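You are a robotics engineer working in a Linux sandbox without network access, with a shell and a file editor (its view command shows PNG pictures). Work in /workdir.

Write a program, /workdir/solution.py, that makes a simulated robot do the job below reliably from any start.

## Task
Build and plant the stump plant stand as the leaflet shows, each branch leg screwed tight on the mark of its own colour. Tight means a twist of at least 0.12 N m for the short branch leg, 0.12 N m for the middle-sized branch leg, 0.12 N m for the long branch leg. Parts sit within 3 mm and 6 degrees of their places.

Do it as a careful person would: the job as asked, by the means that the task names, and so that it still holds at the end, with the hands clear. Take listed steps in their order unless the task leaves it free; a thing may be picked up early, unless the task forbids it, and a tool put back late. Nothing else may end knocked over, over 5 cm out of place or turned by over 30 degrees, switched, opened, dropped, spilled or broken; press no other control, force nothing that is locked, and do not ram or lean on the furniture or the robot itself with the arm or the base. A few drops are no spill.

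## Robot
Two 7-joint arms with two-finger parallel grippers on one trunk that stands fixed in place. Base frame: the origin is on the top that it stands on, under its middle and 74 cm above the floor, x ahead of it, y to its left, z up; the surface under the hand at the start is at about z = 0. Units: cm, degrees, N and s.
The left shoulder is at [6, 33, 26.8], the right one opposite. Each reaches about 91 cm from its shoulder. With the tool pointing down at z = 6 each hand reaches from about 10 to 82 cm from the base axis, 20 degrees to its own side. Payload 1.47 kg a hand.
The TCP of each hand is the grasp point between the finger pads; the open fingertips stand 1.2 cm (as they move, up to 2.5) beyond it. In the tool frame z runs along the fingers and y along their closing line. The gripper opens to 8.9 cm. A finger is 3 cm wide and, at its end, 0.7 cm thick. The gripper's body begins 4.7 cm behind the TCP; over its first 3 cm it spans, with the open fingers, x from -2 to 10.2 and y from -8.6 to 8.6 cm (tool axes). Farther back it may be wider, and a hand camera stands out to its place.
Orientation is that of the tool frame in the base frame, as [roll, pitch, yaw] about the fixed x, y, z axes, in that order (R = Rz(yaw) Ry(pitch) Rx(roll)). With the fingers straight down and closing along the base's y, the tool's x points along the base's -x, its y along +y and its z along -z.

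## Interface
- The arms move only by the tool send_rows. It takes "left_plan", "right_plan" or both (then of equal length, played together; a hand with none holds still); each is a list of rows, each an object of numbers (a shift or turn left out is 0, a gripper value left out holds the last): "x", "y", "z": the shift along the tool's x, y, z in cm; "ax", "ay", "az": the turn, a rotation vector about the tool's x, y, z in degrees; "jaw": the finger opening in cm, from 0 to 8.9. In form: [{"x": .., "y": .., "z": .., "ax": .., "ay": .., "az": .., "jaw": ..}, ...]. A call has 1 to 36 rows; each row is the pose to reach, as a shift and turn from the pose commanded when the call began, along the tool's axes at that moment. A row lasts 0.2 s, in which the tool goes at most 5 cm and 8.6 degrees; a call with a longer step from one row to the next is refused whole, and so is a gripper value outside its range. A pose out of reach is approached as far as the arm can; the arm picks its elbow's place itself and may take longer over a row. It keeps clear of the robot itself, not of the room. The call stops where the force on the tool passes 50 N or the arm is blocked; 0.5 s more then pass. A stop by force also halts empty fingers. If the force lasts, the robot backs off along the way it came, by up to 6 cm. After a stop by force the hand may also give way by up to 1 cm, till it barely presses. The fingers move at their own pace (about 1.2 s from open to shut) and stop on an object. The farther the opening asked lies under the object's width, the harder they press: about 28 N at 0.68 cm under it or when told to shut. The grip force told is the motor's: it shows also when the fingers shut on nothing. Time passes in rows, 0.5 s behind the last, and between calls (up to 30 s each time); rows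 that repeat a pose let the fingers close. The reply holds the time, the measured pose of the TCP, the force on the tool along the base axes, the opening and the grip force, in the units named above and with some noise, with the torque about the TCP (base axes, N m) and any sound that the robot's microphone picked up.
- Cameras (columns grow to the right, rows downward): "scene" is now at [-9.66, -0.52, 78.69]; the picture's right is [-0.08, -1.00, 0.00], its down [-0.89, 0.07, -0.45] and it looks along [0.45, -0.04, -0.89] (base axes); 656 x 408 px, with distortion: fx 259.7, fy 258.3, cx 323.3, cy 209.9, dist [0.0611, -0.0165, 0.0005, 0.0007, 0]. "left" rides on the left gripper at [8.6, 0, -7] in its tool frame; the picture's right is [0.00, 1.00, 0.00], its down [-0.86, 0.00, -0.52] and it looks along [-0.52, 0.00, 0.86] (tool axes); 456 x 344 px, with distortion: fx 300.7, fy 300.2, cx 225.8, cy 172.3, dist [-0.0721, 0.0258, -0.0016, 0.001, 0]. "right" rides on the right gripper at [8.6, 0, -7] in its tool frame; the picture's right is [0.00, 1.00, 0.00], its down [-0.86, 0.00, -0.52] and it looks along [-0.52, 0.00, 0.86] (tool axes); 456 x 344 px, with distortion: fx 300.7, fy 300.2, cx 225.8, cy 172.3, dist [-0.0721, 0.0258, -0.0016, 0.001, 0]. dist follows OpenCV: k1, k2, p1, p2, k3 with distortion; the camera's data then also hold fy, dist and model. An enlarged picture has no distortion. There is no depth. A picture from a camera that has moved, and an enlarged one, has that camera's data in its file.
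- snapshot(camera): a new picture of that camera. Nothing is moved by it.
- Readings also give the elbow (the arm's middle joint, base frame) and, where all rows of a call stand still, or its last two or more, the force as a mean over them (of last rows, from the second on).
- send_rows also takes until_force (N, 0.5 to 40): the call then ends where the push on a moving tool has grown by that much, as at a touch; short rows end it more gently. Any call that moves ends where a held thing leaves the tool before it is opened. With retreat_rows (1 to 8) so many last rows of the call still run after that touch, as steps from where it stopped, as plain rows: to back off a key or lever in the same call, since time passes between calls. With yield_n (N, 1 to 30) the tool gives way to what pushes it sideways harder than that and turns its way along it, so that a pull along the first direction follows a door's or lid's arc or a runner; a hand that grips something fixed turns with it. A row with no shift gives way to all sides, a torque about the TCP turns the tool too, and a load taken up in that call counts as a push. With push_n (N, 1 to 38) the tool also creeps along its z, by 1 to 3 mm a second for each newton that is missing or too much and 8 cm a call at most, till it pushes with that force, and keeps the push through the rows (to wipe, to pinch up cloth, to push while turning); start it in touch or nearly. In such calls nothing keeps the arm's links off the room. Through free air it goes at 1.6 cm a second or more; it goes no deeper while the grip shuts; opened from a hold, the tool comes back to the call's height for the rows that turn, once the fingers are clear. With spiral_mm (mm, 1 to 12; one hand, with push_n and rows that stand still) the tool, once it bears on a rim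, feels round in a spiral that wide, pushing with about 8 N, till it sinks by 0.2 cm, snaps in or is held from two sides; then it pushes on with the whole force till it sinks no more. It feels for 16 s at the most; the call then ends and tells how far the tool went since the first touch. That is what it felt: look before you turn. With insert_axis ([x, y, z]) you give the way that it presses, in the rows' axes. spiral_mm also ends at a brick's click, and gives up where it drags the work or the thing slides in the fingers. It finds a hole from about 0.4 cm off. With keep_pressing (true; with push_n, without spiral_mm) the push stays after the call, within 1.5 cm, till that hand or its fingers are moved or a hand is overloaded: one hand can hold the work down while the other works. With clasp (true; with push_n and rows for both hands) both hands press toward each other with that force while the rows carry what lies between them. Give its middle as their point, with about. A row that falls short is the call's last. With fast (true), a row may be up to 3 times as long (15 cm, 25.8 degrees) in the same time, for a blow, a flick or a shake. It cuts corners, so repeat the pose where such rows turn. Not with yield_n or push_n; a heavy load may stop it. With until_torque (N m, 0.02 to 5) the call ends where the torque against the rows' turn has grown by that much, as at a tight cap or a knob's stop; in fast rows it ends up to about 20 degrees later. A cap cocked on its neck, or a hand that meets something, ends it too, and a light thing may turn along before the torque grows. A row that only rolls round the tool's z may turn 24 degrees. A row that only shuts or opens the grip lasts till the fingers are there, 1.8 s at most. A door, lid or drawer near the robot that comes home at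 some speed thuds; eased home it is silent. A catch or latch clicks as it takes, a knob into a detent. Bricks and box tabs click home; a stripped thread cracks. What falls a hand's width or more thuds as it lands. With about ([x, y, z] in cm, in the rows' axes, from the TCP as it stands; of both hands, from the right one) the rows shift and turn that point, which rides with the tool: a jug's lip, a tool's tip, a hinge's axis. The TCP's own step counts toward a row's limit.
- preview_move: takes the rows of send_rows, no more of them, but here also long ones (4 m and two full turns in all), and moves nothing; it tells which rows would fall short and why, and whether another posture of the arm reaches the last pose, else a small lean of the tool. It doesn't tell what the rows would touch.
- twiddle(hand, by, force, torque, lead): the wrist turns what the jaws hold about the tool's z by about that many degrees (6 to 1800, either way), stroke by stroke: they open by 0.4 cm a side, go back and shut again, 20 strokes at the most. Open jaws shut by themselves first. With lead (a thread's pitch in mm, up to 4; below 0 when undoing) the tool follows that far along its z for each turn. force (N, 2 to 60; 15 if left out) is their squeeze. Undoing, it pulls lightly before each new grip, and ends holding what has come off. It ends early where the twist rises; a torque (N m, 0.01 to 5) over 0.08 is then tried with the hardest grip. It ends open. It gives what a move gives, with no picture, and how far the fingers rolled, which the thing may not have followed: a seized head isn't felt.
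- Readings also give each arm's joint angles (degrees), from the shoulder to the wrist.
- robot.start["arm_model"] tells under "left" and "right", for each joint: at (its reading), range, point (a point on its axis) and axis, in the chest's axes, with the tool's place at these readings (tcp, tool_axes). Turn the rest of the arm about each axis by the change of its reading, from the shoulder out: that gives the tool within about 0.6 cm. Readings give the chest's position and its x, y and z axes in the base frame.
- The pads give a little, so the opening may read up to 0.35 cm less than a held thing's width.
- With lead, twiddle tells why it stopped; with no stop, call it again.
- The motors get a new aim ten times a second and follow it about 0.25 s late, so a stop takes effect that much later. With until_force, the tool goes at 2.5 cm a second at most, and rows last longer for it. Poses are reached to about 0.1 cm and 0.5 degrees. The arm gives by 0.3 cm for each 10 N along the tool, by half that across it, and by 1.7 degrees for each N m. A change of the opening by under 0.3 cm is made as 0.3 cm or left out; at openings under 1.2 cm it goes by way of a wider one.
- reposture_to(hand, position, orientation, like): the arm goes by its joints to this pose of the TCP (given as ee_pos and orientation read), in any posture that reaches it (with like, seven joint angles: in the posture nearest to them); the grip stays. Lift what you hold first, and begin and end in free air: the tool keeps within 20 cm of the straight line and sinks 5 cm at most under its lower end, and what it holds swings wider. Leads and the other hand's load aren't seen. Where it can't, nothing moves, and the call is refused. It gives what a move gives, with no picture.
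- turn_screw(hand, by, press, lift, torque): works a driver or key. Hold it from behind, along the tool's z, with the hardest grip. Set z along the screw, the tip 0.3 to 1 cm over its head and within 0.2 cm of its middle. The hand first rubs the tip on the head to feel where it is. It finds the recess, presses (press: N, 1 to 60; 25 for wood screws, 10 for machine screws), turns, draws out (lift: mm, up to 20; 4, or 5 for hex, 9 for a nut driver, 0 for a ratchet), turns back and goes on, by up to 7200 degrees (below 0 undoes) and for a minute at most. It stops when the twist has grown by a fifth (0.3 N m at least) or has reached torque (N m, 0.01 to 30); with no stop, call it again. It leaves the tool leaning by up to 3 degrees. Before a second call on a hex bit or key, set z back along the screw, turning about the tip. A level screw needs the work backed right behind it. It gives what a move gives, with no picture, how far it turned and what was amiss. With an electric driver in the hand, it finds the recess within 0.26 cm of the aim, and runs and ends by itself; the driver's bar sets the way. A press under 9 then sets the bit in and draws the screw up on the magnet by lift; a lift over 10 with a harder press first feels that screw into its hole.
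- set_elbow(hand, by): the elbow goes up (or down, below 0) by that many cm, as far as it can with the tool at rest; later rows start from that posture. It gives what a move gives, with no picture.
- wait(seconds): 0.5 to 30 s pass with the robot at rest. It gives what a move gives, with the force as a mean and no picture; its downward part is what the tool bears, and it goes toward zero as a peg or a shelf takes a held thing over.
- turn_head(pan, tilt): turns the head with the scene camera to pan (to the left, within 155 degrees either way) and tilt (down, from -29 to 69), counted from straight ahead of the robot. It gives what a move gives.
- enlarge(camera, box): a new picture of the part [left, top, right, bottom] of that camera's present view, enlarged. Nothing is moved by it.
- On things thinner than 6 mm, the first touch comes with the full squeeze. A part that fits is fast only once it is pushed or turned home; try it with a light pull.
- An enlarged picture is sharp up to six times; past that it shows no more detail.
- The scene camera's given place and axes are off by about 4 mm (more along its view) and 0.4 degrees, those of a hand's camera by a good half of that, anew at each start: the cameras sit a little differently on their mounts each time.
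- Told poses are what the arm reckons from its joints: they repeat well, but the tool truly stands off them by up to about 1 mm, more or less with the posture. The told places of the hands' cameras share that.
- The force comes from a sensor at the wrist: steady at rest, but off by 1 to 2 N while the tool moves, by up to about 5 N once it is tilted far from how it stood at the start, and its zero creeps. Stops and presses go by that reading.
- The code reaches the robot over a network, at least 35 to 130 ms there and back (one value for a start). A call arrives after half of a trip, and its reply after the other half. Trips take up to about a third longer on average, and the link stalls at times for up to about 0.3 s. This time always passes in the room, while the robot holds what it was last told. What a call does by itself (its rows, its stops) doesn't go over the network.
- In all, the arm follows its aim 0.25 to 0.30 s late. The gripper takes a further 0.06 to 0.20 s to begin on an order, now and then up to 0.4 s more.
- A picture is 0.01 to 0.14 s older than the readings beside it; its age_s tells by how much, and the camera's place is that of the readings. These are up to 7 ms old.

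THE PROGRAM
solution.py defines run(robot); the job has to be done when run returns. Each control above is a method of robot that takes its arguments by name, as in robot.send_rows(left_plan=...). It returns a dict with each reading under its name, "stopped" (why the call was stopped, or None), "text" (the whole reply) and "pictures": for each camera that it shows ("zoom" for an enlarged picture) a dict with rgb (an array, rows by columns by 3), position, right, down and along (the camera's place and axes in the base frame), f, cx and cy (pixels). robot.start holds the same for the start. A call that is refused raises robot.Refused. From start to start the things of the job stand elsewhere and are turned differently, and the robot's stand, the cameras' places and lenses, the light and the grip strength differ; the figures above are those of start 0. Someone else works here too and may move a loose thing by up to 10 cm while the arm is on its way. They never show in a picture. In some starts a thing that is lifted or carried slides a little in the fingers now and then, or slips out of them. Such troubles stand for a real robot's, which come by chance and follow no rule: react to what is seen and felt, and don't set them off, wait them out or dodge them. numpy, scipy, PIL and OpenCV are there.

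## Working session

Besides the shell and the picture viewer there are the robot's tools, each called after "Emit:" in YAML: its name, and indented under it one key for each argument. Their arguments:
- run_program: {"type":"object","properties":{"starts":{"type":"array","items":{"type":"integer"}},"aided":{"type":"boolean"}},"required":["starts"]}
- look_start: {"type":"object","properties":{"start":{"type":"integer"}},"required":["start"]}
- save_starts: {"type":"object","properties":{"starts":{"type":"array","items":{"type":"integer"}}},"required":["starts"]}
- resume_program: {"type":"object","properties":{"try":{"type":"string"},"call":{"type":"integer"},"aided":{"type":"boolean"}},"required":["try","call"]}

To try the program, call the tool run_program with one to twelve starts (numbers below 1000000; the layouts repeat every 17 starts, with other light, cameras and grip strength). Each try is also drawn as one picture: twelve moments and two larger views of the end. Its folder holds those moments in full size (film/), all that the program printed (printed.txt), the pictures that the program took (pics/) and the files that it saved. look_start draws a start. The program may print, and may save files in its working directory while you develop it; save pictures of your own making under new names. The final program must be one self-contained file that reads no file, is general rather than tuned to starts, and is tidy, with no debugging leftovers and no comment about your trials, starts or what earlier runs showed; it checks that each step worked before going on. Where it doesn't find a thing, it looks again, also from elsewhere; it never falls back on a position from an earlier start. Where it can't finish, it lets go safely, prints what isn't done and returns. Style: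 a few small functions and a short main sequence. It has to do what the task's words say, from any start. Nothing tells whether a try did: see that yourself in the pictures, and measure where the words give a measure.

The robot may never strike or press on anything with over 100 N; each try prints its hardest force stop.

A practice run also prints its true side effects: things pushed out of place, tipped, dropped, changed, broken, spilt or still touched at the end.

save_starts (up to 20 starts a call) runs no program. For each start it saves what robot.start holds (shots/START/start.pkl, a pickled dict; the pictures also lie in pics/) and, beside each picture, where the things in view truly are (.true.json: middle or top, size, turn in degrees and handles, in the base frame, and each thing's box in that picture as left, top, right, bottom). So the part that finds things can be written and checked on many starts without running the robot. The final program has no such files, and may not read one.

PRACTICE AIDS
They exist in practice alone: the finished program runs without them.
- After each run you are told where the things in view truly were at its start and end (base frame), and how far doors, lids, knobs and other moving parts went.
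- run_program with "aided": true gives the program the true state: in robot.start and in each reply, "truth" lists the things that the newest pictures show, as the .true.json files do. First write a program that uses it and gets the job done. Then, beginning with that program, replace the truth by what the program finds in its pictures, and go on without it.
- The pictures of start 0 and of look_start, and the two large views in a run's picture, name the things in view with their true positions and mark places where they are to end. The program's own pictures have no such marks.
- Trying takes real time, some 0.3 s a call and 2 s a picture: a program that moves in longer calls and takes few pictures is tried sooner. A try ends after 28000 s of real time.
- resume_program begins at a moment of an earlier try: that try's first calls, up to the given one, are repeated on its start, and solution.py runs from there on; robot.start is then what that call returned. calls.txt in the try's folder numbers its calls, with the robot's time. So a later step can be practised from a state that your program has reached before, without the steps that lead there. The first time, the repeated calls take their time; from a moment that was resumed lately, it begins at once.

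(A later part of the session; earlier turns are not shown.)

```bash
cd /workdir; ls; wc -l src/*.py; cat src/a_head.py src/b_shapes.py
```

```text
__pycache__
data
dev
pics
runs
shots
solution.py
src
start0
   72 src/a_head.py
  141 src/b_shapes.py
   28 src/c_colours.py
  247 src/c_vision.py
  113 src/d_arm.py
  267 src/e_scene.py
  249 src/f_robot.py
  584 src/g_task.py
 1701 total
"""Builds and plants the stump plant stand.

Lengths are in cm and angles in degrees; a pose is a 4x4 matrix in the base frame.
"""
import contextlib
import copy
import functools
import itertools
from collections import namedtuple

import cv2
import numpy as np
from scipy.optimize import minimize
from scipy.spatial.transform import Rotation

inv = np.linalg.inv
norm = np.linalg.norm


class Setback(Exception):
    """A step did not work and has to be taken again."""


class Changed(Setback):
    """A harmless setback after which the scene is still known."""


# ---------------------------------------------------------------- poses

def frame(position=(0, 0, 0), turn=(0, 0, 0)):
    """The pose with this position and rotation vector."""
    pose = np.eye(4)
    pose[:3, :3] = Rotation.from_rotvec(turn, degrees=True).as_matrix()
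    pose[:3, 3] = position
    return pose


def twist(pose):
    """The position and rotation vector of a pose, as six numbers."""
    return np.r_[pose[:3, 3], Rotation.from_matrix(pose[:3, :3]).as_rotvec(degrees=True)]


def spin(angle):
    return frame(turn=(0, 0, angle))


def lifted(pose, by):
    return frame((0, 0, by)) @ pose


def placed(pose, points):
    return np.asarray(points) @ pose[:3, :3].T + pose[:3, 3]


def heading(vector):
    return np.degrees(np.arctan2(vector[1], vector[0]))


def lean(pose):
    """The angle between a pose's z axis and the vertical."""
    return np.degrees(np.arccos(np.clip(pose[2, 2], -1, 1)))


def apart(one, other):
    """The level distance between two poses."""
    return norm(one[:2, 3] - other[:2, 3])


def hand_pose(position, yaw, tilt=0, bank=0):
    """Fingers down with the camera on the side of yaw; a tilt above 0 lowers the camera, a bank one of the fingers."""
    return frame(position, (0, 0, yaw)) @ frame(turn=(180 + bank, 0, 0)) @ frame(turn=(0, -tilt, 0))


# ---------------------------------------------------------------- the things

SIDES = 32


class Solid:
    """A surface lofted through rings (z, half size, colour up to the next ring), from the foot round to the top."""

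    def __init__(self, rings, at=(0, 0), square=False, roll=0):
        angle = np.arange(SIDES) * 2 * np.pi / SIDES
        unit = np.c_[np.cos(angle), np.sin(angle)]
        unit = unit / np.abs(unit).max(1, keepdims=True) if square else unit * 1.003
        coarse = np.array([np.r_[np.broadcast_to(size, 2), z] for z, size, _ in rings], float)
        step = max(0.5, np.ptp(coarse[:, 2]) / 12)
        cuts = np.ceil(np.abs(np.diff(coarse[:, 2])) / step).clip(1).astype(int)
        fine = np.vstack([np.linspace(a, b, n, endpoint=False) for a, b, n in zip(coarse, coarse[1:], cuts)]
                         + [coarse[-1]])
        self.pose = frame((*at, 0), (roll, 0, 0))
        self.band = np.repeat(np.arange(len(cuts)), cuts)
        self.colours = [colour for _, _, colour in rings[:-1]]
        self.points = np.dstack([fine[:, None, :2] * unit, np.tile(fine[:, 2:], SIDES)])
        rising = np.diff(fine[:, 2]) > 0
        self.floors, self.ceilings = fine[:-1, 2][rising], fine[1:, 2][rising]
        self.halves = np.maximum(fine[:-1, :2], fine[1:, :2])[rising]
        self.corners = self.halves.min(1) * (not square)

    def distance(self, points):
        """How far points in its own frame are from a stack of rounded slabs that encloses it."""
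        out = np.abs(points[:, None, :2]) - self.halves + self.corners[:, None]
        side = norm(out.clip(0), axis=2) + out.max(2).clip(None, 0) - self.corners
        over = np.maximum(self.floors - points[:, 2:], points[:, 2:] - self.ceilings)
        return (np.hypot(side.clip(0), over.clip(0)) + np.maximum(side, over).clip(None, 0)).min(1)


def leg_shape(length, colour):
    return [Solid([(0, 0, 'bark'), (0, 1.15, colour), (0.6, 1.15, colour), (0.6, 1.1, 'bark'),
                   (length, 1.1, 'bark'), (length, 0.48, 'yellow'), (length + 0.85, 0.48, 'yellow'),
                   (length + 1.05, 0.3, 'yellow'), (length + 1.05, 0, None)])]


def pot_shape(colour):
    return [Solid([(0, 0, colour), (0, 1.65, colour), (3.05, 2.1, colour), (3.05, 2.4, colour), (4.1, 2.4, colour),
                   (4.1, 2.05, colour), (0.55, 1.4, 'rough'), (0.55, 0, None)])]


def plant_shape(colour, outline):
    return [Solid([(0, 0, 'black'), (0, 1.3, 'black'), (3.1, 1.83, 'grey')] + [(z, r, colour) for z, r in outline])]


MARKS = {'red': -90, 'yellow': 30, 'blue': 150}
STUDS = {colour: spin(angle) @ frame((5, 0, 5)) for colour, angle in MARKS.items()}
STUMP = [Solid([(0, 8.2, 'rough'), (2, 7.6, 'bark'), (5, 7.15, 'bark'), (5, 6.8, 'wood'), (5, 0, None)])]
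STUMP += [Solid([(0, 2, 'rough'), (1.2, 1.9, 'rough'), (3, 0, None)], placed(spin(angle), (8, 0, 0))[:2])
          for angle in range(0, 360, 60)]
STUMP += [Solid([(5.01, 1.4, colour), (5.01, 0.3, 'yellow'), (5.8, 0.3, 'yellow'), (5.8, 0, None)], stud[:2, 3])
          for colour, stud in STUDS.items()]
STRIP = [Solid([(0, 0, 'wood'), (0, (8.5, 2.5), 'wood'), (1.2, (8.5, 2.5), 'wood'), (1.2, 0, None)], square=True)]
STRIP += [Solid([(1.21, 0.27, 'wood'), (2.1, 0.27, 'wood'), (2.1, 0, None)], (x, 0)) for x in (-6, 0, 6)]

SHAPES = {
    'leaflet': [Solid([(0, (21, 0.1), 'grey'), (30.5, (21, 0.1), None)], (0, -9.65), square=True, roll=-30),
                Solid([(0, (21, 9.5), 'rough'), (0.3, (21, 9.5), 'rough'), (0.3, 0, None)], square=True)],
    'wall': [Solid([(0, (20, 150), 'room'), (150, (20, 150), None)], (-20, 0), square=True)],
    'bench': [Solid([(0, (150, 40), 'room'), (16, (150, 40), 'room'), (16, (150, 25), 'room'), (40, (150, 25), None)],
                    (0, 40), square=True)],
    'post': [Solid([(0, 5.4, 'room'), (5.5, 5.4, 'room'), (9, 4.2, None)]),
             Solid([(8, (9.8, 2.8), 'room'), (12, (9.8, 2.8), None)], (-2.3, 0), square=True)],
    'stump': STUMP,
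    'strip': STRIP,
    'slice': [Solid([(0, 0, 'wood'), (0, (3.95, 2.65), 'bark'), (0, (4.2, 2.9), 'bark'), (2, (4.2, 2.9), 'bark'),
                     (2, (3.95, 2.65), 'wood'), (2, 1.85, 'wood'), (1.6, 1.85, 'wood'), (1.6, 0, None)])],
    'saucer': [Solid([(0, 0, 'grey'), (0, 1.7, 'grey'), (0.5, 1.7, 'grey'), (0.5, 2.62, 'grey'),
                      (1.6, 2.62, 'grey'), (1.6, 2.35, 'grey'), (0.55, 2.35, 'grey'), (0.55, 0, None)])],
    'orange pot': pot_shape('red'),
    'blue pot': pot_shape('blue'),
    'yellow pot': pot_shape('yellow'),
    'rosette': plant_shape('purple', [(3.1, 0.7), (4.3, 1.6), (5.8, 0.6), (5.8, 0)]),
    'barrel cactus': plant_shape('green', [(3.1, 1.0), (3.9, 1.55), (4.7, 1.7), (5.5, 1.5), (6.2, 0.8), (6.4, 0)]),
    'column cactus': plant_shape('teal', [(3.1, 1.15), (7.1, 1.15), (7.7, 0.8), (8, 0)]),
    'long leg': leg_shape(8.25, 'blue'),
    'middle leg': leg_shape(5.65, 'yellow'),
    'short leg': leg_shape(3.05, 'red'),
}


class Thing:
    """A part or a piece of furniture, with the pose of the middle of its foot."""

    def __init__(self, kind, pose, solids=None):
        self.kind, self.pose, self.solids = kind, pose, list(solids or SHAPES[kind])
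        self.height, self.floor = self.solids[0].points[..., 2].max(), self.solids[0].points[-1, 0, 2]
        self.trust, self.error, self.setbacks = 0, np.inf, 0

    def at(self, pose):
        return Thing(self.kind, pose, self.solids)

    def lofts(self):
        return [placed(self.pose @ solid.pose, solid.points) for solid in self.solids]

    def points(self):
        return np.vstack(self.lofts()).reshape(-1, 3)

    def middle(self):
        return placed(self.pose, (0, 0, self.height / 2))

    def radius(self):
        return norm(self.points() - self.middle(), axis=1).max()

    def shell(self):
        """Points on its surface, as a set of balls."""
        return np.pad(self.points()[::3], ((0, 0), (0, 1)))

    def turned(self, turn):
        """A copy that is turned about its middle."""
        return self.at(frame(self.middle(), turn) @ frame(-self.middle()) @ self.pose)

    def follow(self, seen):
        """Take over a newly seen pose, unless it only confirms one that was seen better."""
        if seen.error < 1.4 * self.error or norm(seen.middle() - self.middle()) > seen.error:
            self.pose, self.trust, self.error = seen.pose, seen.trust, seen.error

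    def join(self, other):
        for solid in map(copy.copy, other.solids):
            solid.pose = inv(self.pose) @ other.pose @ solid.pose
            self.solids.append(solid)


def gaps(balls, things):
    """For each set of balls (x, y, z, radius), its least distance from the things, counted up to 4 cm."""
    flat = balls.reshape(-1, 4)
    gap = np.full(len(flat), 4.0)
    for thing in things:
        points = thing.points()
        reach = flat[:, 3:] + 4
        near = np.flatnonzero(((flat[:, :3] > points.min(0) - reach) & (flat[:, :3] < points.max(0) + reach)).all(1))
        for solid in thing.solids if len(near) else ():
            distance = solid.distance(placed(inv(thing.pose @ solid.pose), flat[near, :3]))
            gap[near] = np.minimum(gap[near], distance - flat[near, 3])
    return gap.reshape(balls.shape[:-1]).min(-1)
```

```bash
cd /workdir; cat src/c_vision.py src/d_arm.py; head -c 1500 src/c_colours.py
```

```text
# ---------------------------------------------------------------- pictures

class Picture:
    """An undistorted picture with its camera's pose and, for each pixel, the odds of each colour."""

    def __init__(self, data, mount=np.eye(4)):
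        self.rgb = cv2.GaussianBlur(data['rgb'].astype(np.float32), (0, 0), 0.7)
        self.size = np.array(self.rgb.shape[1::-1])
        axes = Rotation.from_matrix(np.c_[data['right'], data['down'], data['along']])
        self.pose = frame(data['position'], axes.as_rotvec(degrees=True)) @ mount
        self.focus, self.centre = data['f'], np.array([data['cx'], data['cy']])
        self.depth = np.full(self.rgb.shape[:2], np.inf, np.float32)
        self.open = np.isinf(self.depth)
        self.odds = None

    def project(self, points):
        local = placed(inv(self.pose), points)
        return self.focus * local[..., :2] / local[..., 2:].clip(1) + self.centre

    def scale(self, points):
        """Pixels to the cm at these points."""
        return self.focus / placed(inv(self.pose), points)[..., 2].clip(1)

    def error(self, point):
        """How far off a place that is measured in this picture may be."""
        return norm(point - self.pose[:3, 3]) / 70

    def at_height(self, pixels, z):
        slope = (pixels - self.centre) / self.focus
        rays = np.concatenate([slope, np.ones_like(slope[..., :1])], -1) @ self.pose[:3, :3].T
        return self.pose[:3, 3] + rays * (z - self.pose[2, 3]) / rays[..., 2:].clip(None, -0.05)

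    def read(self, layer, pixels):
        """The values of a layer at these pixels, 0 outside the picture."""
        x, y = np.moveaxis(np.rint(pixels).astype(int), -1, 0)
        inside = (x >= 0) & (y >= 0) & (x < self.size[0]) & (y < self.size[1])
        return layer[y.clip(0, self.size[1] - 1), x.clip(0, self.size[0] - 1)] * inside

    def hull(self, points):
        return cv2.convexHull(self.project(points).clip(-9000, 9000).astype(np.int32))

    def area(self, points):
        """The mask of what the hull of these points covers."""
        return cv2.fillConvexPoly(np.zeros(self.open.shape, np.uint8), self.hull(points), 1)

    def hide(self, clusters):
        """Leave out what the hulls of these clusters of points cover, and note how far away they are."""
        depths = [placed(inv(self.pose), points)[:, 2].min() for points in clusters]
        for k in np.argsort(depths)[::-1]:
            if depths[k] > 1:
                cv2.fillConvexPoly(self.depth, self.hull(clusters[k]), depths[k])
        self.open = np.isinf(self.depth)

    def near(self, thing, margin):
        """The part of the picture that shows a thing and a margin round it, open but for what stands in front."""
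        pixels, scale = self.project(thing.points()), self.scale(thing.middle())
        low = np.clip(pixels.min(0) - margin * scale - 8, 0, self.size - 2).astype(int)
        high = np.clip(pixels.max(0) + margin * scale + 8, low + 2, self.size).astype(int)
        box, part = np.s_[low[1]:high[1], low[0]:high[0]], copy.copy(self)
        part.rgb, part.depth, part.size, part.centre = self.rgb[box], self.depth[box], high - low, self.centre - low
        part.open = part.depth > self.focus / scale
        part.odds = {colour: layer[box] for colour, layer in self.odds.items()}
        return part

    def sort_colours(self, table_colour):
        tone = tones(self.rgb, table_colour).reshape(-1, 3)
        odds = dict.fromkeys([colour for colour, _, _ in COLOURS], 0)
        for colour, mean, spread in COLOURS:
            whiten = np.zeros((3, 3), np.float32)
            whiten[np.tril_indices(3)] = spread
            off = (tone - np.float32(mean)) @ whiten
            odds[colour] += np.prod(whiten.diagonal()) * (1 + np.einsum('ij,ij->i', off, off) / 9) ** -6
        total = sum(odds.values()) + 1
        self.odds = {colour: (odds[colour] / total).reshape(self.open.shape) for colour in odds}


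def stitch(whole, tiles, zoom):
    """A finer picture from a whole view and enlarged parts of it, each brought to the whole view's exposure."""
    rgb = cv2.resize(whole['rgb'], None, fx=zoom, fy=zoom)
    focus, centre = whole['f'] * zoom, (np.array([whole['cx'], whole['cy']]) + 0.5) * zoom - 0.5
    for tile in tiles:
        ratio = focus / tile['f']
        warp = np.c_[np.eye(2) * ratio, centre - ratio * np.array([tile['cx'], tile['cy']])]
        fine = cv2.warpAffine(tile['rgb'], warp, rgb.shape[1::-1])
        inside = cv2.erode(fine.any(2).astype(np.uint8), np.ones((5, 5))) > 0
        rgb[inside] = (fine[inside] * (rgb[inside].mean(0) / fine[inside].mean(0))).clip(0, 255)
    return dict(whole, rgb=rgb, f=focus, cx=centre[0], cy=centre[1])


def tones(rgb, table_colour):
    """Brightness and two hues, as logarithms against the table's colour."""
    red, green, blue = np.moveaxis(np.log(rgb / np.float32(table_colour) + np.float32(0.1)), -1, 0)
    return np.stack([(red + green + blue) / 3, red - green, blue - green], -1)


def facing(points, picture):
    """Which faces of a loft are turned towards the camera."""
    onward = np.roll(points, -1, 1)
    normals = np.cross(onward[:-1] - points[1:], onward[1:] - points[:-1])
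    return np.einsum('ijk,ijk->ij', normals, picture.pose[:3, 3] - points[:-1]) > 1e-9


def draw(things, picture):
    """Numbers each pixel by the band of the things that it should show; gives the bands' colours too."""
    colours, quads, numbers, heights = ['table'], [], [], []
    for thing in things:
        for solid, points in zip(thing.solids, thing.lofts()):
            row, side = np.nonzero(facing(points, picture))
            corners = row[:, None] + [0, 0, 1, 1], (side[:, None] + [0, 1, 1, 0]) % SIDES
            quads.append(picture.project(points)[corners])
            heights.append(points[..., 2][corners].mean(1))
            numbers.append(solid.band[row] + len(colours))
            colours += solid.colours
    quads, numbers = np.rint(np.vstack(quads).clip(-9000, 9000) * 16).astype(np.int32), np.hstack(numbers).tolist()
    bands = np.zeros(picture.open.shape, np.uint16)
    for k in np.argsort(np.hstack(heights)):
        cv2.fillConvexPoly(bands, quads[k], numbers[k], shift=4)
    return bands, np.array(colours)


def spread_out(pixels, count):
    return pixels[np.random.default_rng(0).permutation(len(pixels))[:count]]


def match(thing, picture, reach):
    """Slides a thing up to reach to where the picture's colours agree best with it: its score and pose there."""
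    middle, picture = thing.middle(), picture.near(thing, reach + 0.5)
    scale = picture.scale(middle)
    bands, colours = draw([thing], picture)
    left, top, width, height = cv2.boundingRect((bands > 0).astype(np.uint8))
    if not set(colours[np.unique(bands)[1:]]) & set(picture.odds):
        return 0, thing.pose
    rim = int(0.5 * scale) + 1
    bands = np.pad(bands[top:top + height, left:left + width], rim)
    around = cv2.dilate(bands, np.ones((2 * rim + 1,) * 2)) * (bands == 0)
    steps = np.linspace(-reach, reach, 2 * int(np.clip(reach / 0.2, 4, 11)) + 1) * scale
    shifts = np.array(list(itertools.product(steps, steps)))
    agree, seen, spill, whole = 0, 0, 0, 0
    for colour in sorted(set(colours[np.unique(bands)[1:]]) & set(picture.odds)):
        inside, outside = (np.argwhere((colours == colour)[layer])[:, ::-1] + (left - rim, top - rim)
                           for layer in (bands, around))
        weight = np.sqrt(len(inside))
        spots = spread_out(inside, 60) + shifts[:, None]
        free = picture.read(picture.open, spots)
        agree = agree + weight * (picture.read(picture.odds[colour], spots) * free).mean(1)
        seen, whole = seen + weight * free.mean(1), whole + weight
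        if len(outside):
            spots = spread_out(outside, 40) + shifts[:, None]
            spilt = picture.read(picture.odds[colour], spots) * picture.read(picture.open, spots)
            spill = spill + spilt.mean(1) * len(outside) / np.count_nonzero(around)
    scores = agree / np.maximum(seen, 0.75 * whole) - 0.5 * spill
    best = np.argmax(scores - 0.01 * norm(shifts, axis=1) / scale)
    return scores[best], frame(picture.at_height(picture.project(middle) + shifts[best], middle[2]) - middle) @ thing.pose


def outline(thing, others, picture):
    """Points on the edges that a thing should show, the edges' normals in the picture, and the colours either side."""
    bands, colours = draw([thing, *others], picture)
    starts, ends, owners, first = [], [], [], 1
    for solid, points in zip(thing.solids, thing.lofts()):
        front, number = facing(points, picture), solid.band + first
        shown = np.pad(front * number[:, None], ((1, 1), (0, 0)))
        row, side = np.nonzero((shown[:-1] != shown[1:]) & (np.diff(np.r_[0, number, 0]) != 0)[:, None])
        starts.append(points[row, side])
        ends.append(points[row, (side + 1) % SIDES])
        owners.append(np.c_[shown[row, side], shown[row + 1, side]])
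        row, side = np.nonzero(front != np.roll(front, 1, 1))
        starts.append(points[row, side])
        ends.append(points[row + 1, side])
        owners.append(np.c_[number[row], number[row]])
        first += len(solid.colours)
    starts, ends, owners = np.vstack(starts), np.vstack(ends), np.vstack(owners)
    points = (starts + ends) / 2
    along = picture.project(ends) - picture.project(starts)
    length = norm(along, axis=1)
    normals = along[:, ::-1] * (1, -1) / length[:, None].clip(1e-6)
    probes = picture.project(points)[:, None] + np.array([-1.6, 1.6])[:, None] * normals[:, None]
    sides = picture.read(bands, probes)
    own = ((sides[:, :, None] == owners[:, None]) & (owners[:, None] > 0)).any((1, 2))
    keep = own & (sides[:, 0] != sides[:, 1]) & picture.read(picture.open, probes).all(1) & (length > 0.3)
    keep &= (colours[sides] != 'rough').all(1)
    return points[keep], normals[keep], colours[sides[keep]]


def edge_strengths(picture, pixels, normals, colours, offsets):
    """How much each place along each normal looks like the edge between the two colours."""
    lines = pixels[:, None] + offsets[:, None] * normals[:, None]
    strands = [(lines + side * normals[:, None, ::-1] * (1, -1)).astype(np.float32) for side in (-1.2, 0, 1.2)]

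    def across(layer):
        return np.mean([cv2.remap(layer, strand, None, cv2.INTER_LINEAR, borderMode=cv2.BORDER_REPLICATE)
                        for strand in strands], 0)

    shade = across(np.sqrt(picture.rgb))
    strength = norm(np.gradient(shade, offsets, axis=1), axis=2)
    change = np.zeros_like(strength)
    for colour in set(colours.flat) & set(picture.odds):
        odds = np.pad(across(picture.odds[colour]), ((0, 0), (4, 4)), 'edge')
        change += (odds[:, 8:] - odds[:, :-8]) * np.diff((colours == colour).astype(int))
    return strength * (0.5 + change.clip(-0.4, 1.5) * 0.7)


Fit = namedtuple('Fit', 'pose share mount')


def fit(thing, others, pictures, slack, axes=np.eye(4), reach=0.35):
    """Lays a thing's outline on the edges in the pictures.

    The slack holds how far it may be off along and about three axes through its middle and, with six more numbers,
    how far the camera may be off on its mount. The share is that of the outline which found an edge.
    """
    pivot = frame(thing.middle(), twist(axes)[3:])
    pictures = [picture.near(thing, 2 * reach) for picture in pictures]
    slack, moved = np.pad(np.array(slack, float), (0, 12 - len(slack))), np.zeros(12)

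    def seeming(by, camera):
        return camera @ inv(camera @ frame(by[6:9], by[9:])) @ pivot @ frame(by[:3], by[3:6]) @ inv(pivot)

    for span in np.array([1, 0.5]) * reach * max(picture.scale(thing.middle()) for picture in pictures):
        span, parts = np.clip(span, 3, 40), []
        offsets = np.arange(-np.ceil(span) - 2, np.ceil(span) + 2.1, 0.5)
        for picture in pictures:
            points, normals, colours = outline(thing.at(seeming(moved, picture.pose) @ thing.pose), others, picture)
            if len(points) > 11:
                pixels = picture.project(points)
                slopes = [((picture.project(placed(seeming(by, picture.pose), points)) - pixels) * normals).sum(1) * 100
                          for by in np.diag(slack) / 100]
                trust = np.where((colours == 'bark').any(1), 0.6, 1) * min(1, 100 / len(points))
                parts.append((np.transpose(slopes), trust, edge_strengths(picture, pixels, normals, colours, offsets)))
        if not parts:
            return Fit(thing.pose, 0, np.eye(4))
        step, share = snap(*map(np.concatenate, zip(*parts)), offsets, moved / slack.clip(1e-9))
        moved = moved + step * slack
    return Fit(pivot @ frame(moved[:3], moved[3:6]) @ inv(pivot) @ thing.pose, share, frame(moved[6:9], moved[9:]))


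def snap(slopes, trust, strength, offsets, spent):
    """The step that draws outline points to the strongest edges near them, first widely and then closely."""
    peaks = strength.clip(0, 1) * (strength >= np.maximum(np.roll(strength, 1, 1), np.roll(strength, -1, 1)))
    step = np.zeros_like(spent)
    for blur in np.geomspace(offsets[-1] - 2, 0.8, 8):
        votes = peaks * np.exp(-0.5 * ((offsets - (slopes @ step)[:, None]) / blur) ** 2)
        near = strength ** 2 * (np.abs(offsets - offsets[votes.argmax(1), None]) < 1.1) + 1e-9
        weighted = slopes.T * trust * votes.max(1).clip(0, 0.5)
        step = np.linalg.solve(weighted @ slopes + np.eye(len(step)), weighted @ (near @ offsets / near.sum(1)) - spent)
    return step, np.mean(votes.max(1) > 0.08)

# ---------------------------------------------------------------- the arms

# Balls (link, x, y, z, radius) that enclose the right arm when it stands straight up, from its base axis.
ARM_BALLS = np.array([
    (0, 0, 0, 0, 6.6), (0, -6.5, 0, 3.5, 3.5), (0, 0, 0, 6, 5.4), (0, 0, 0, 10.5, 5.4), (0, 0, 0, 15, 5.4),
    (1, 0, 0, 20, 5.5), (1, 0, 1, 26.8, 5.8),
    (2, 0, 8, 26.8, 5.6), (2, 0, 8, 32, 5.4), (2, 0, 6.5, 37, 5.3), (2, 0, 1, 40, 5), (2, 0, 0, 45, 5),
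    (3, 1, 1, 50, 5.2), (3, 5.2, -0.5, 56.1, 5.2), (3, 5.2, 4, 55.5, 5),
    (4, 5.2, -6, 56.1, 4.9), (4, 1.5, -6, 61, 4.7), (4, -2, -4.5, 66, 4.7), (4, -2.5, 0, 68, 4.6), (4, -2.5, 0, 73, 4.5),
    (5, -2.5, 0, 78, 4.7), (5, -2.5, 2.5, 84, 4.7), (5, -2.5, -2.5, 84, 4.7), (5, -2.5, 3, 90.3, 4.6),
    (5, -2.5, -3, 90.3, 4.6),
    (6, -6, 0, 90.3, 4.5), (6, -10.1, 0, 88.5, 4.6), (6, -10.1, 0, 94, 4.5)])
# Balls (x, y, z, radius) in the tool frame for the gripper's body and the camera.
BODY_BALLS = np.array(
    [(0.3, y, -7.3, 2.7) for y in (-2.6, 0, 2.6)] + [(0, y, z, 3.9) for y in (-1.5, 1.5) for z in (-11, -16)]
    + [(-3.8, 0, -10, 2.3), (5.5, 0, -10.8, 2.2), (9.1, -1, -8.3, 2.4), (9.1, 1, -8.3, 2.4)])
BALL = np.array([point / norm(point) for point in itertools.product((-1, -0.4, 0.4, 1), repeat=3)])
POLE_BALLS = np.linspace((0, 0, 11, 2.3), (-13, 0, 68, 2.3), 20)
PARKED = (26, -12, 0, 31, 0, 5)
OPEN = 8.9


def fingertip(width):
    """How far the fingertips stand beyond the TCP."""
    return np.sqrt(30.25 - (width / 2 - 0.9) ** 2) - 3


def finger_balls(width):
    y, z = width / 2, fingertip(width)
    one = [(x, y + 0.35, z - 0.35, 0.35) for x in (-1.25, -0.4, 0.4, 1.25)]
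    one += [(x, y + 0.67, z - back, 0.67) for x in (-0.95, 0, 0.95) for back in (1.3, 2.5, 3.7)]
    one += [(0, y + 1.3, z - 5.2, 1.1), (0, y + 2.3, z - 6.5, 1.1), (0, y + 3.3, -5.9, 1.3)]
    return np.vstack([one, np.multiply(one, (1, -1, 1, 1))])


def carried(poses, balls):
    """Balls given in a frame, for each of that frame's poses."""
    centres = balls[:, :3] @ poses[:, :3, :3].transpose(0, 2, 1) + poses[:, None, :3, 3]
    return np.concatenate([centres, np.broadcast_to(balls[:, 3:], (*centres.shape[:2], 1))], 2)


def ball_gaps(balls, others):
    spans = norm(balls[:, :, None, :3] - others[..., None, :, :3], axis=3)
    return (spans - balls[:, :, None, 3] - others[..., None, :, 3]).min((1, 2))


def skin(balls, margin):
    """Points round these balls."""
    return (balls[:, None, :3] + (balls[:, None, 3:] + margin) * BALL).reshape(-1, 3)


class Arm:
    """The kinematics and the shape of one arm, for many postures at once."""

    def __init__(self, start, side):
        model = start['arm_model'][side]
        chest = np.vstack([np.c_[np.transpose(start['chest axes']), start['chest position']], (0, 0, 0, 1)])
        tool = chest @ frame(model['tcp'], Rotation.from_matrix(np.transpose(model['tool_axes'])).as_rotvec(degrees=True))
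        self.low, self.high = np.transpose(model['range']) + np.array([[4], [-4]])
        self.low[3] = 31
        self.base = placed(chest, model['point'][0]) * (1, 1, 0)
        self.mirror = 1 if side == 'right' else -1
        self.screws = np.zeros((7, 4, 4))
        for screw, axis, point in zip(self.screws, model['axis'], placed(chest, model['point'])):
            screw[:3, :3] = np.cross(np.eye(3), chest[:3, :3] @ axis / norm(axis))
            screw[:3, 3] = -screw[:3, :3] @ point
        straighten = self.links(-np.array([model['at']]))[0]
        self.screws = straighten[:7] @ self.screws @ inv(straighten[:7])
        self.tool = straighten[7] @ tool

    def links(self, joints):
        """How far each link is displaced from the straight posture."""
        angle = np.radians(joints)[..., None, None]
        turns = np.eye(4) + np.sin(angle) * self.screws + (1 - np.cos(angle)) * (self.screws @ self.screws)
        still = np.broadcast_to(np.eye(4), (len(joints), 4, 4))
        return np.stack(list(itertools.accumulate(turns.transpose(1, 0, 2, 3), np.matmul, initial=still)), 1)

    def poses(self, joints):
        return self.links(joints)[:, 7] @ self.tool

    def guesses(self, poses, wrist):
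        """Elbow-up joint angles near these tool poses, with the forearm rolled by wrist."""
        joints = np.tile([0., 10, 0, 130, wrist, 40 * np.cos(np.radians(wrist)), 0], (len(poses), 1))
        joints[:, 0] = heading((poses[:, :3, 3] - 22 * poses[:, :3, 2] - self.base).T) * self.mirror
        joints[:, 6] = heading((inv(self.poses(joints)) @ poses)[:, :2, 0].T) * self.mirror
        return joints

    def postures(self, poses, joints):
        """The joint angles for these tool poses that lie nearest to the given ones, and whether they get there."""
        joints = np.array(joints, float)
        for _ in range(25):
            links = self.links(joints)
            tool = links[:, 7] @ self.tool
            turn = Rotation.from_matrix(poses[:, :3, :3] @ tool[:, :3, :3].transpose(0, 2, 1)).as_rotvec()
            error = np.c_[poses[:, :3, 3] - tool[:, :3, 3], 20 * turn]
            screws = links[:, :7] @ self.screws @ inv(links[:, :7])
            speeds = np.dstack([(screws @ tool[:, None, :, 3:])[..., :3, 0], 20 * screws[..., [2, 0, 1], [1, 2, 0]]])
            step = np.linalg.solve(speeds @ speeds.transpose(0, 2, 1) + np.diag([1, 1, 25, 1, 2, 1, 1]),
                                   speeds @ error[..., None])[..., 0]
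            joints += np.degrees(step / (np.abs(step).max(1, keepdims=True) / 0.4).clip(1))
            joints[:, :6] = joints[:, :6].clip(self.low[:6], self.high[:6])
            joints[:, 6] = (joints[:, 6] + 180) % 360 - 180
        return joints, (norm(error, axis=1) < 0.05) & (np.abs(joints[:, 6]) < self.high[6])

    def balls(self, joints, width):
        """Balls round the links, then the gripper's body, then the fingers."""
        links = self.links(joints)
        centres = np.c_[ARM_BALLS[:, 1:4] * (1, self.mirror, 1) + self.base, np.ones(len(ARM_BALLS))]
        arm = (links[:, ARM_BALLS[:, 0].astype(int)] @ centres[..., None])[..., 0]
        arm[..., 3] = ARM_BALLS[:, 4]
        return np.concatenate([arm, carried(links[:, 7] @ self.tool, np.vstack([BODY_BALLS, finger_balls(width)]))], 1)


# The mean tone of each colour, in one or more shades, and the factors that whiten its spread.
COLOURS = [
    ('bark', (-0.79, 0.20, -0.12), (4.6, -5.9, 16.8, -13.9, 7.5, 18.5)),
    ('bark', (-0.42, 0.27, -0.07), (4.4, 0.9, 27.5, -7.1, 11.1, 15.1)),
    ('black', (-1.29, 0.09, -0.10), (5.3, 0.3, 20.2, -11.7, 0.8, 17.6)),
    ('blue', (-0.42, 0.09, 0.33), (2.4, 8.4, 24.6, 2.1, 15.3, 6.6)),
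    ('blue', (0.02, -0.31, 0.68), (6.6, 1.2, 24.5, 1.4, 32.9, 19.2)),
    ('blue', (-0.99, -0.44, 0.48), (4.8, -7.2, 23.5, -11.0, 11.1, 28.5)),
    ('blue', (-0.39, -0.19, 0.26), (4.4, -14.1, 21.2, -13.3, 9.7, 8.2)),
    ('green', (-0.36, -0.21, -0.41), (4.8, 13.9, 20.6, -12.6, -5.3, 8.4)),
    ('grey', (-0.22, 0.10, 0.06), (4.0, 15.7, 40.1, -21.1, 8.7, 27.6)),
    ('grey', (-0.14, 0.08, 0.05), (4.2, 11.8, 25.4, -20.7, -4.2, 25.0)),
    ('grey', (0.49, 0.06, 0.12), (6.3, 8.2, 41.6, -15.3, 16.0, 33.7)),
    ('purple', (-0.27, 0.15, 0.29), (3.8, 17.7, 26.0, -3.4, -11.3, 15.4)),
    ('red', (-0.16, 0.93, 0.00), (5.7, 1.7, 8.6, -7.6, 2.2, 15.3)),
    ('red', (-0.70, 0.63, -0.17), (4.3, 6.1, 23.7, -5.8, 15.4, 15.1)),
    ('red', (-0.32, 0.45, -0.12), (5.1, -10.7, 9.8, -21.1, 2.1, 15.7)),
    ('table', (0.13, -0.03, 0.02), (5.4, 0.3, 37.1, -17.8, 7.7, 37.0)),
    ('table', (0.11, 0.04, 0.00), (5.9, 1.4, 55.4, -14.5, 4.9, 42.6)),
    ('table', (-0.40, -0.03, 0.00), (5.8, -7.4, 38.2, -10.3, 5.9, 40.6)),
    ('teal', (-0.42, -0.31, 0.02), (5.3, -2.3, 9.5, -26.7, 2.3, 19.4)),
    ('wood', (-0.15, 0
```

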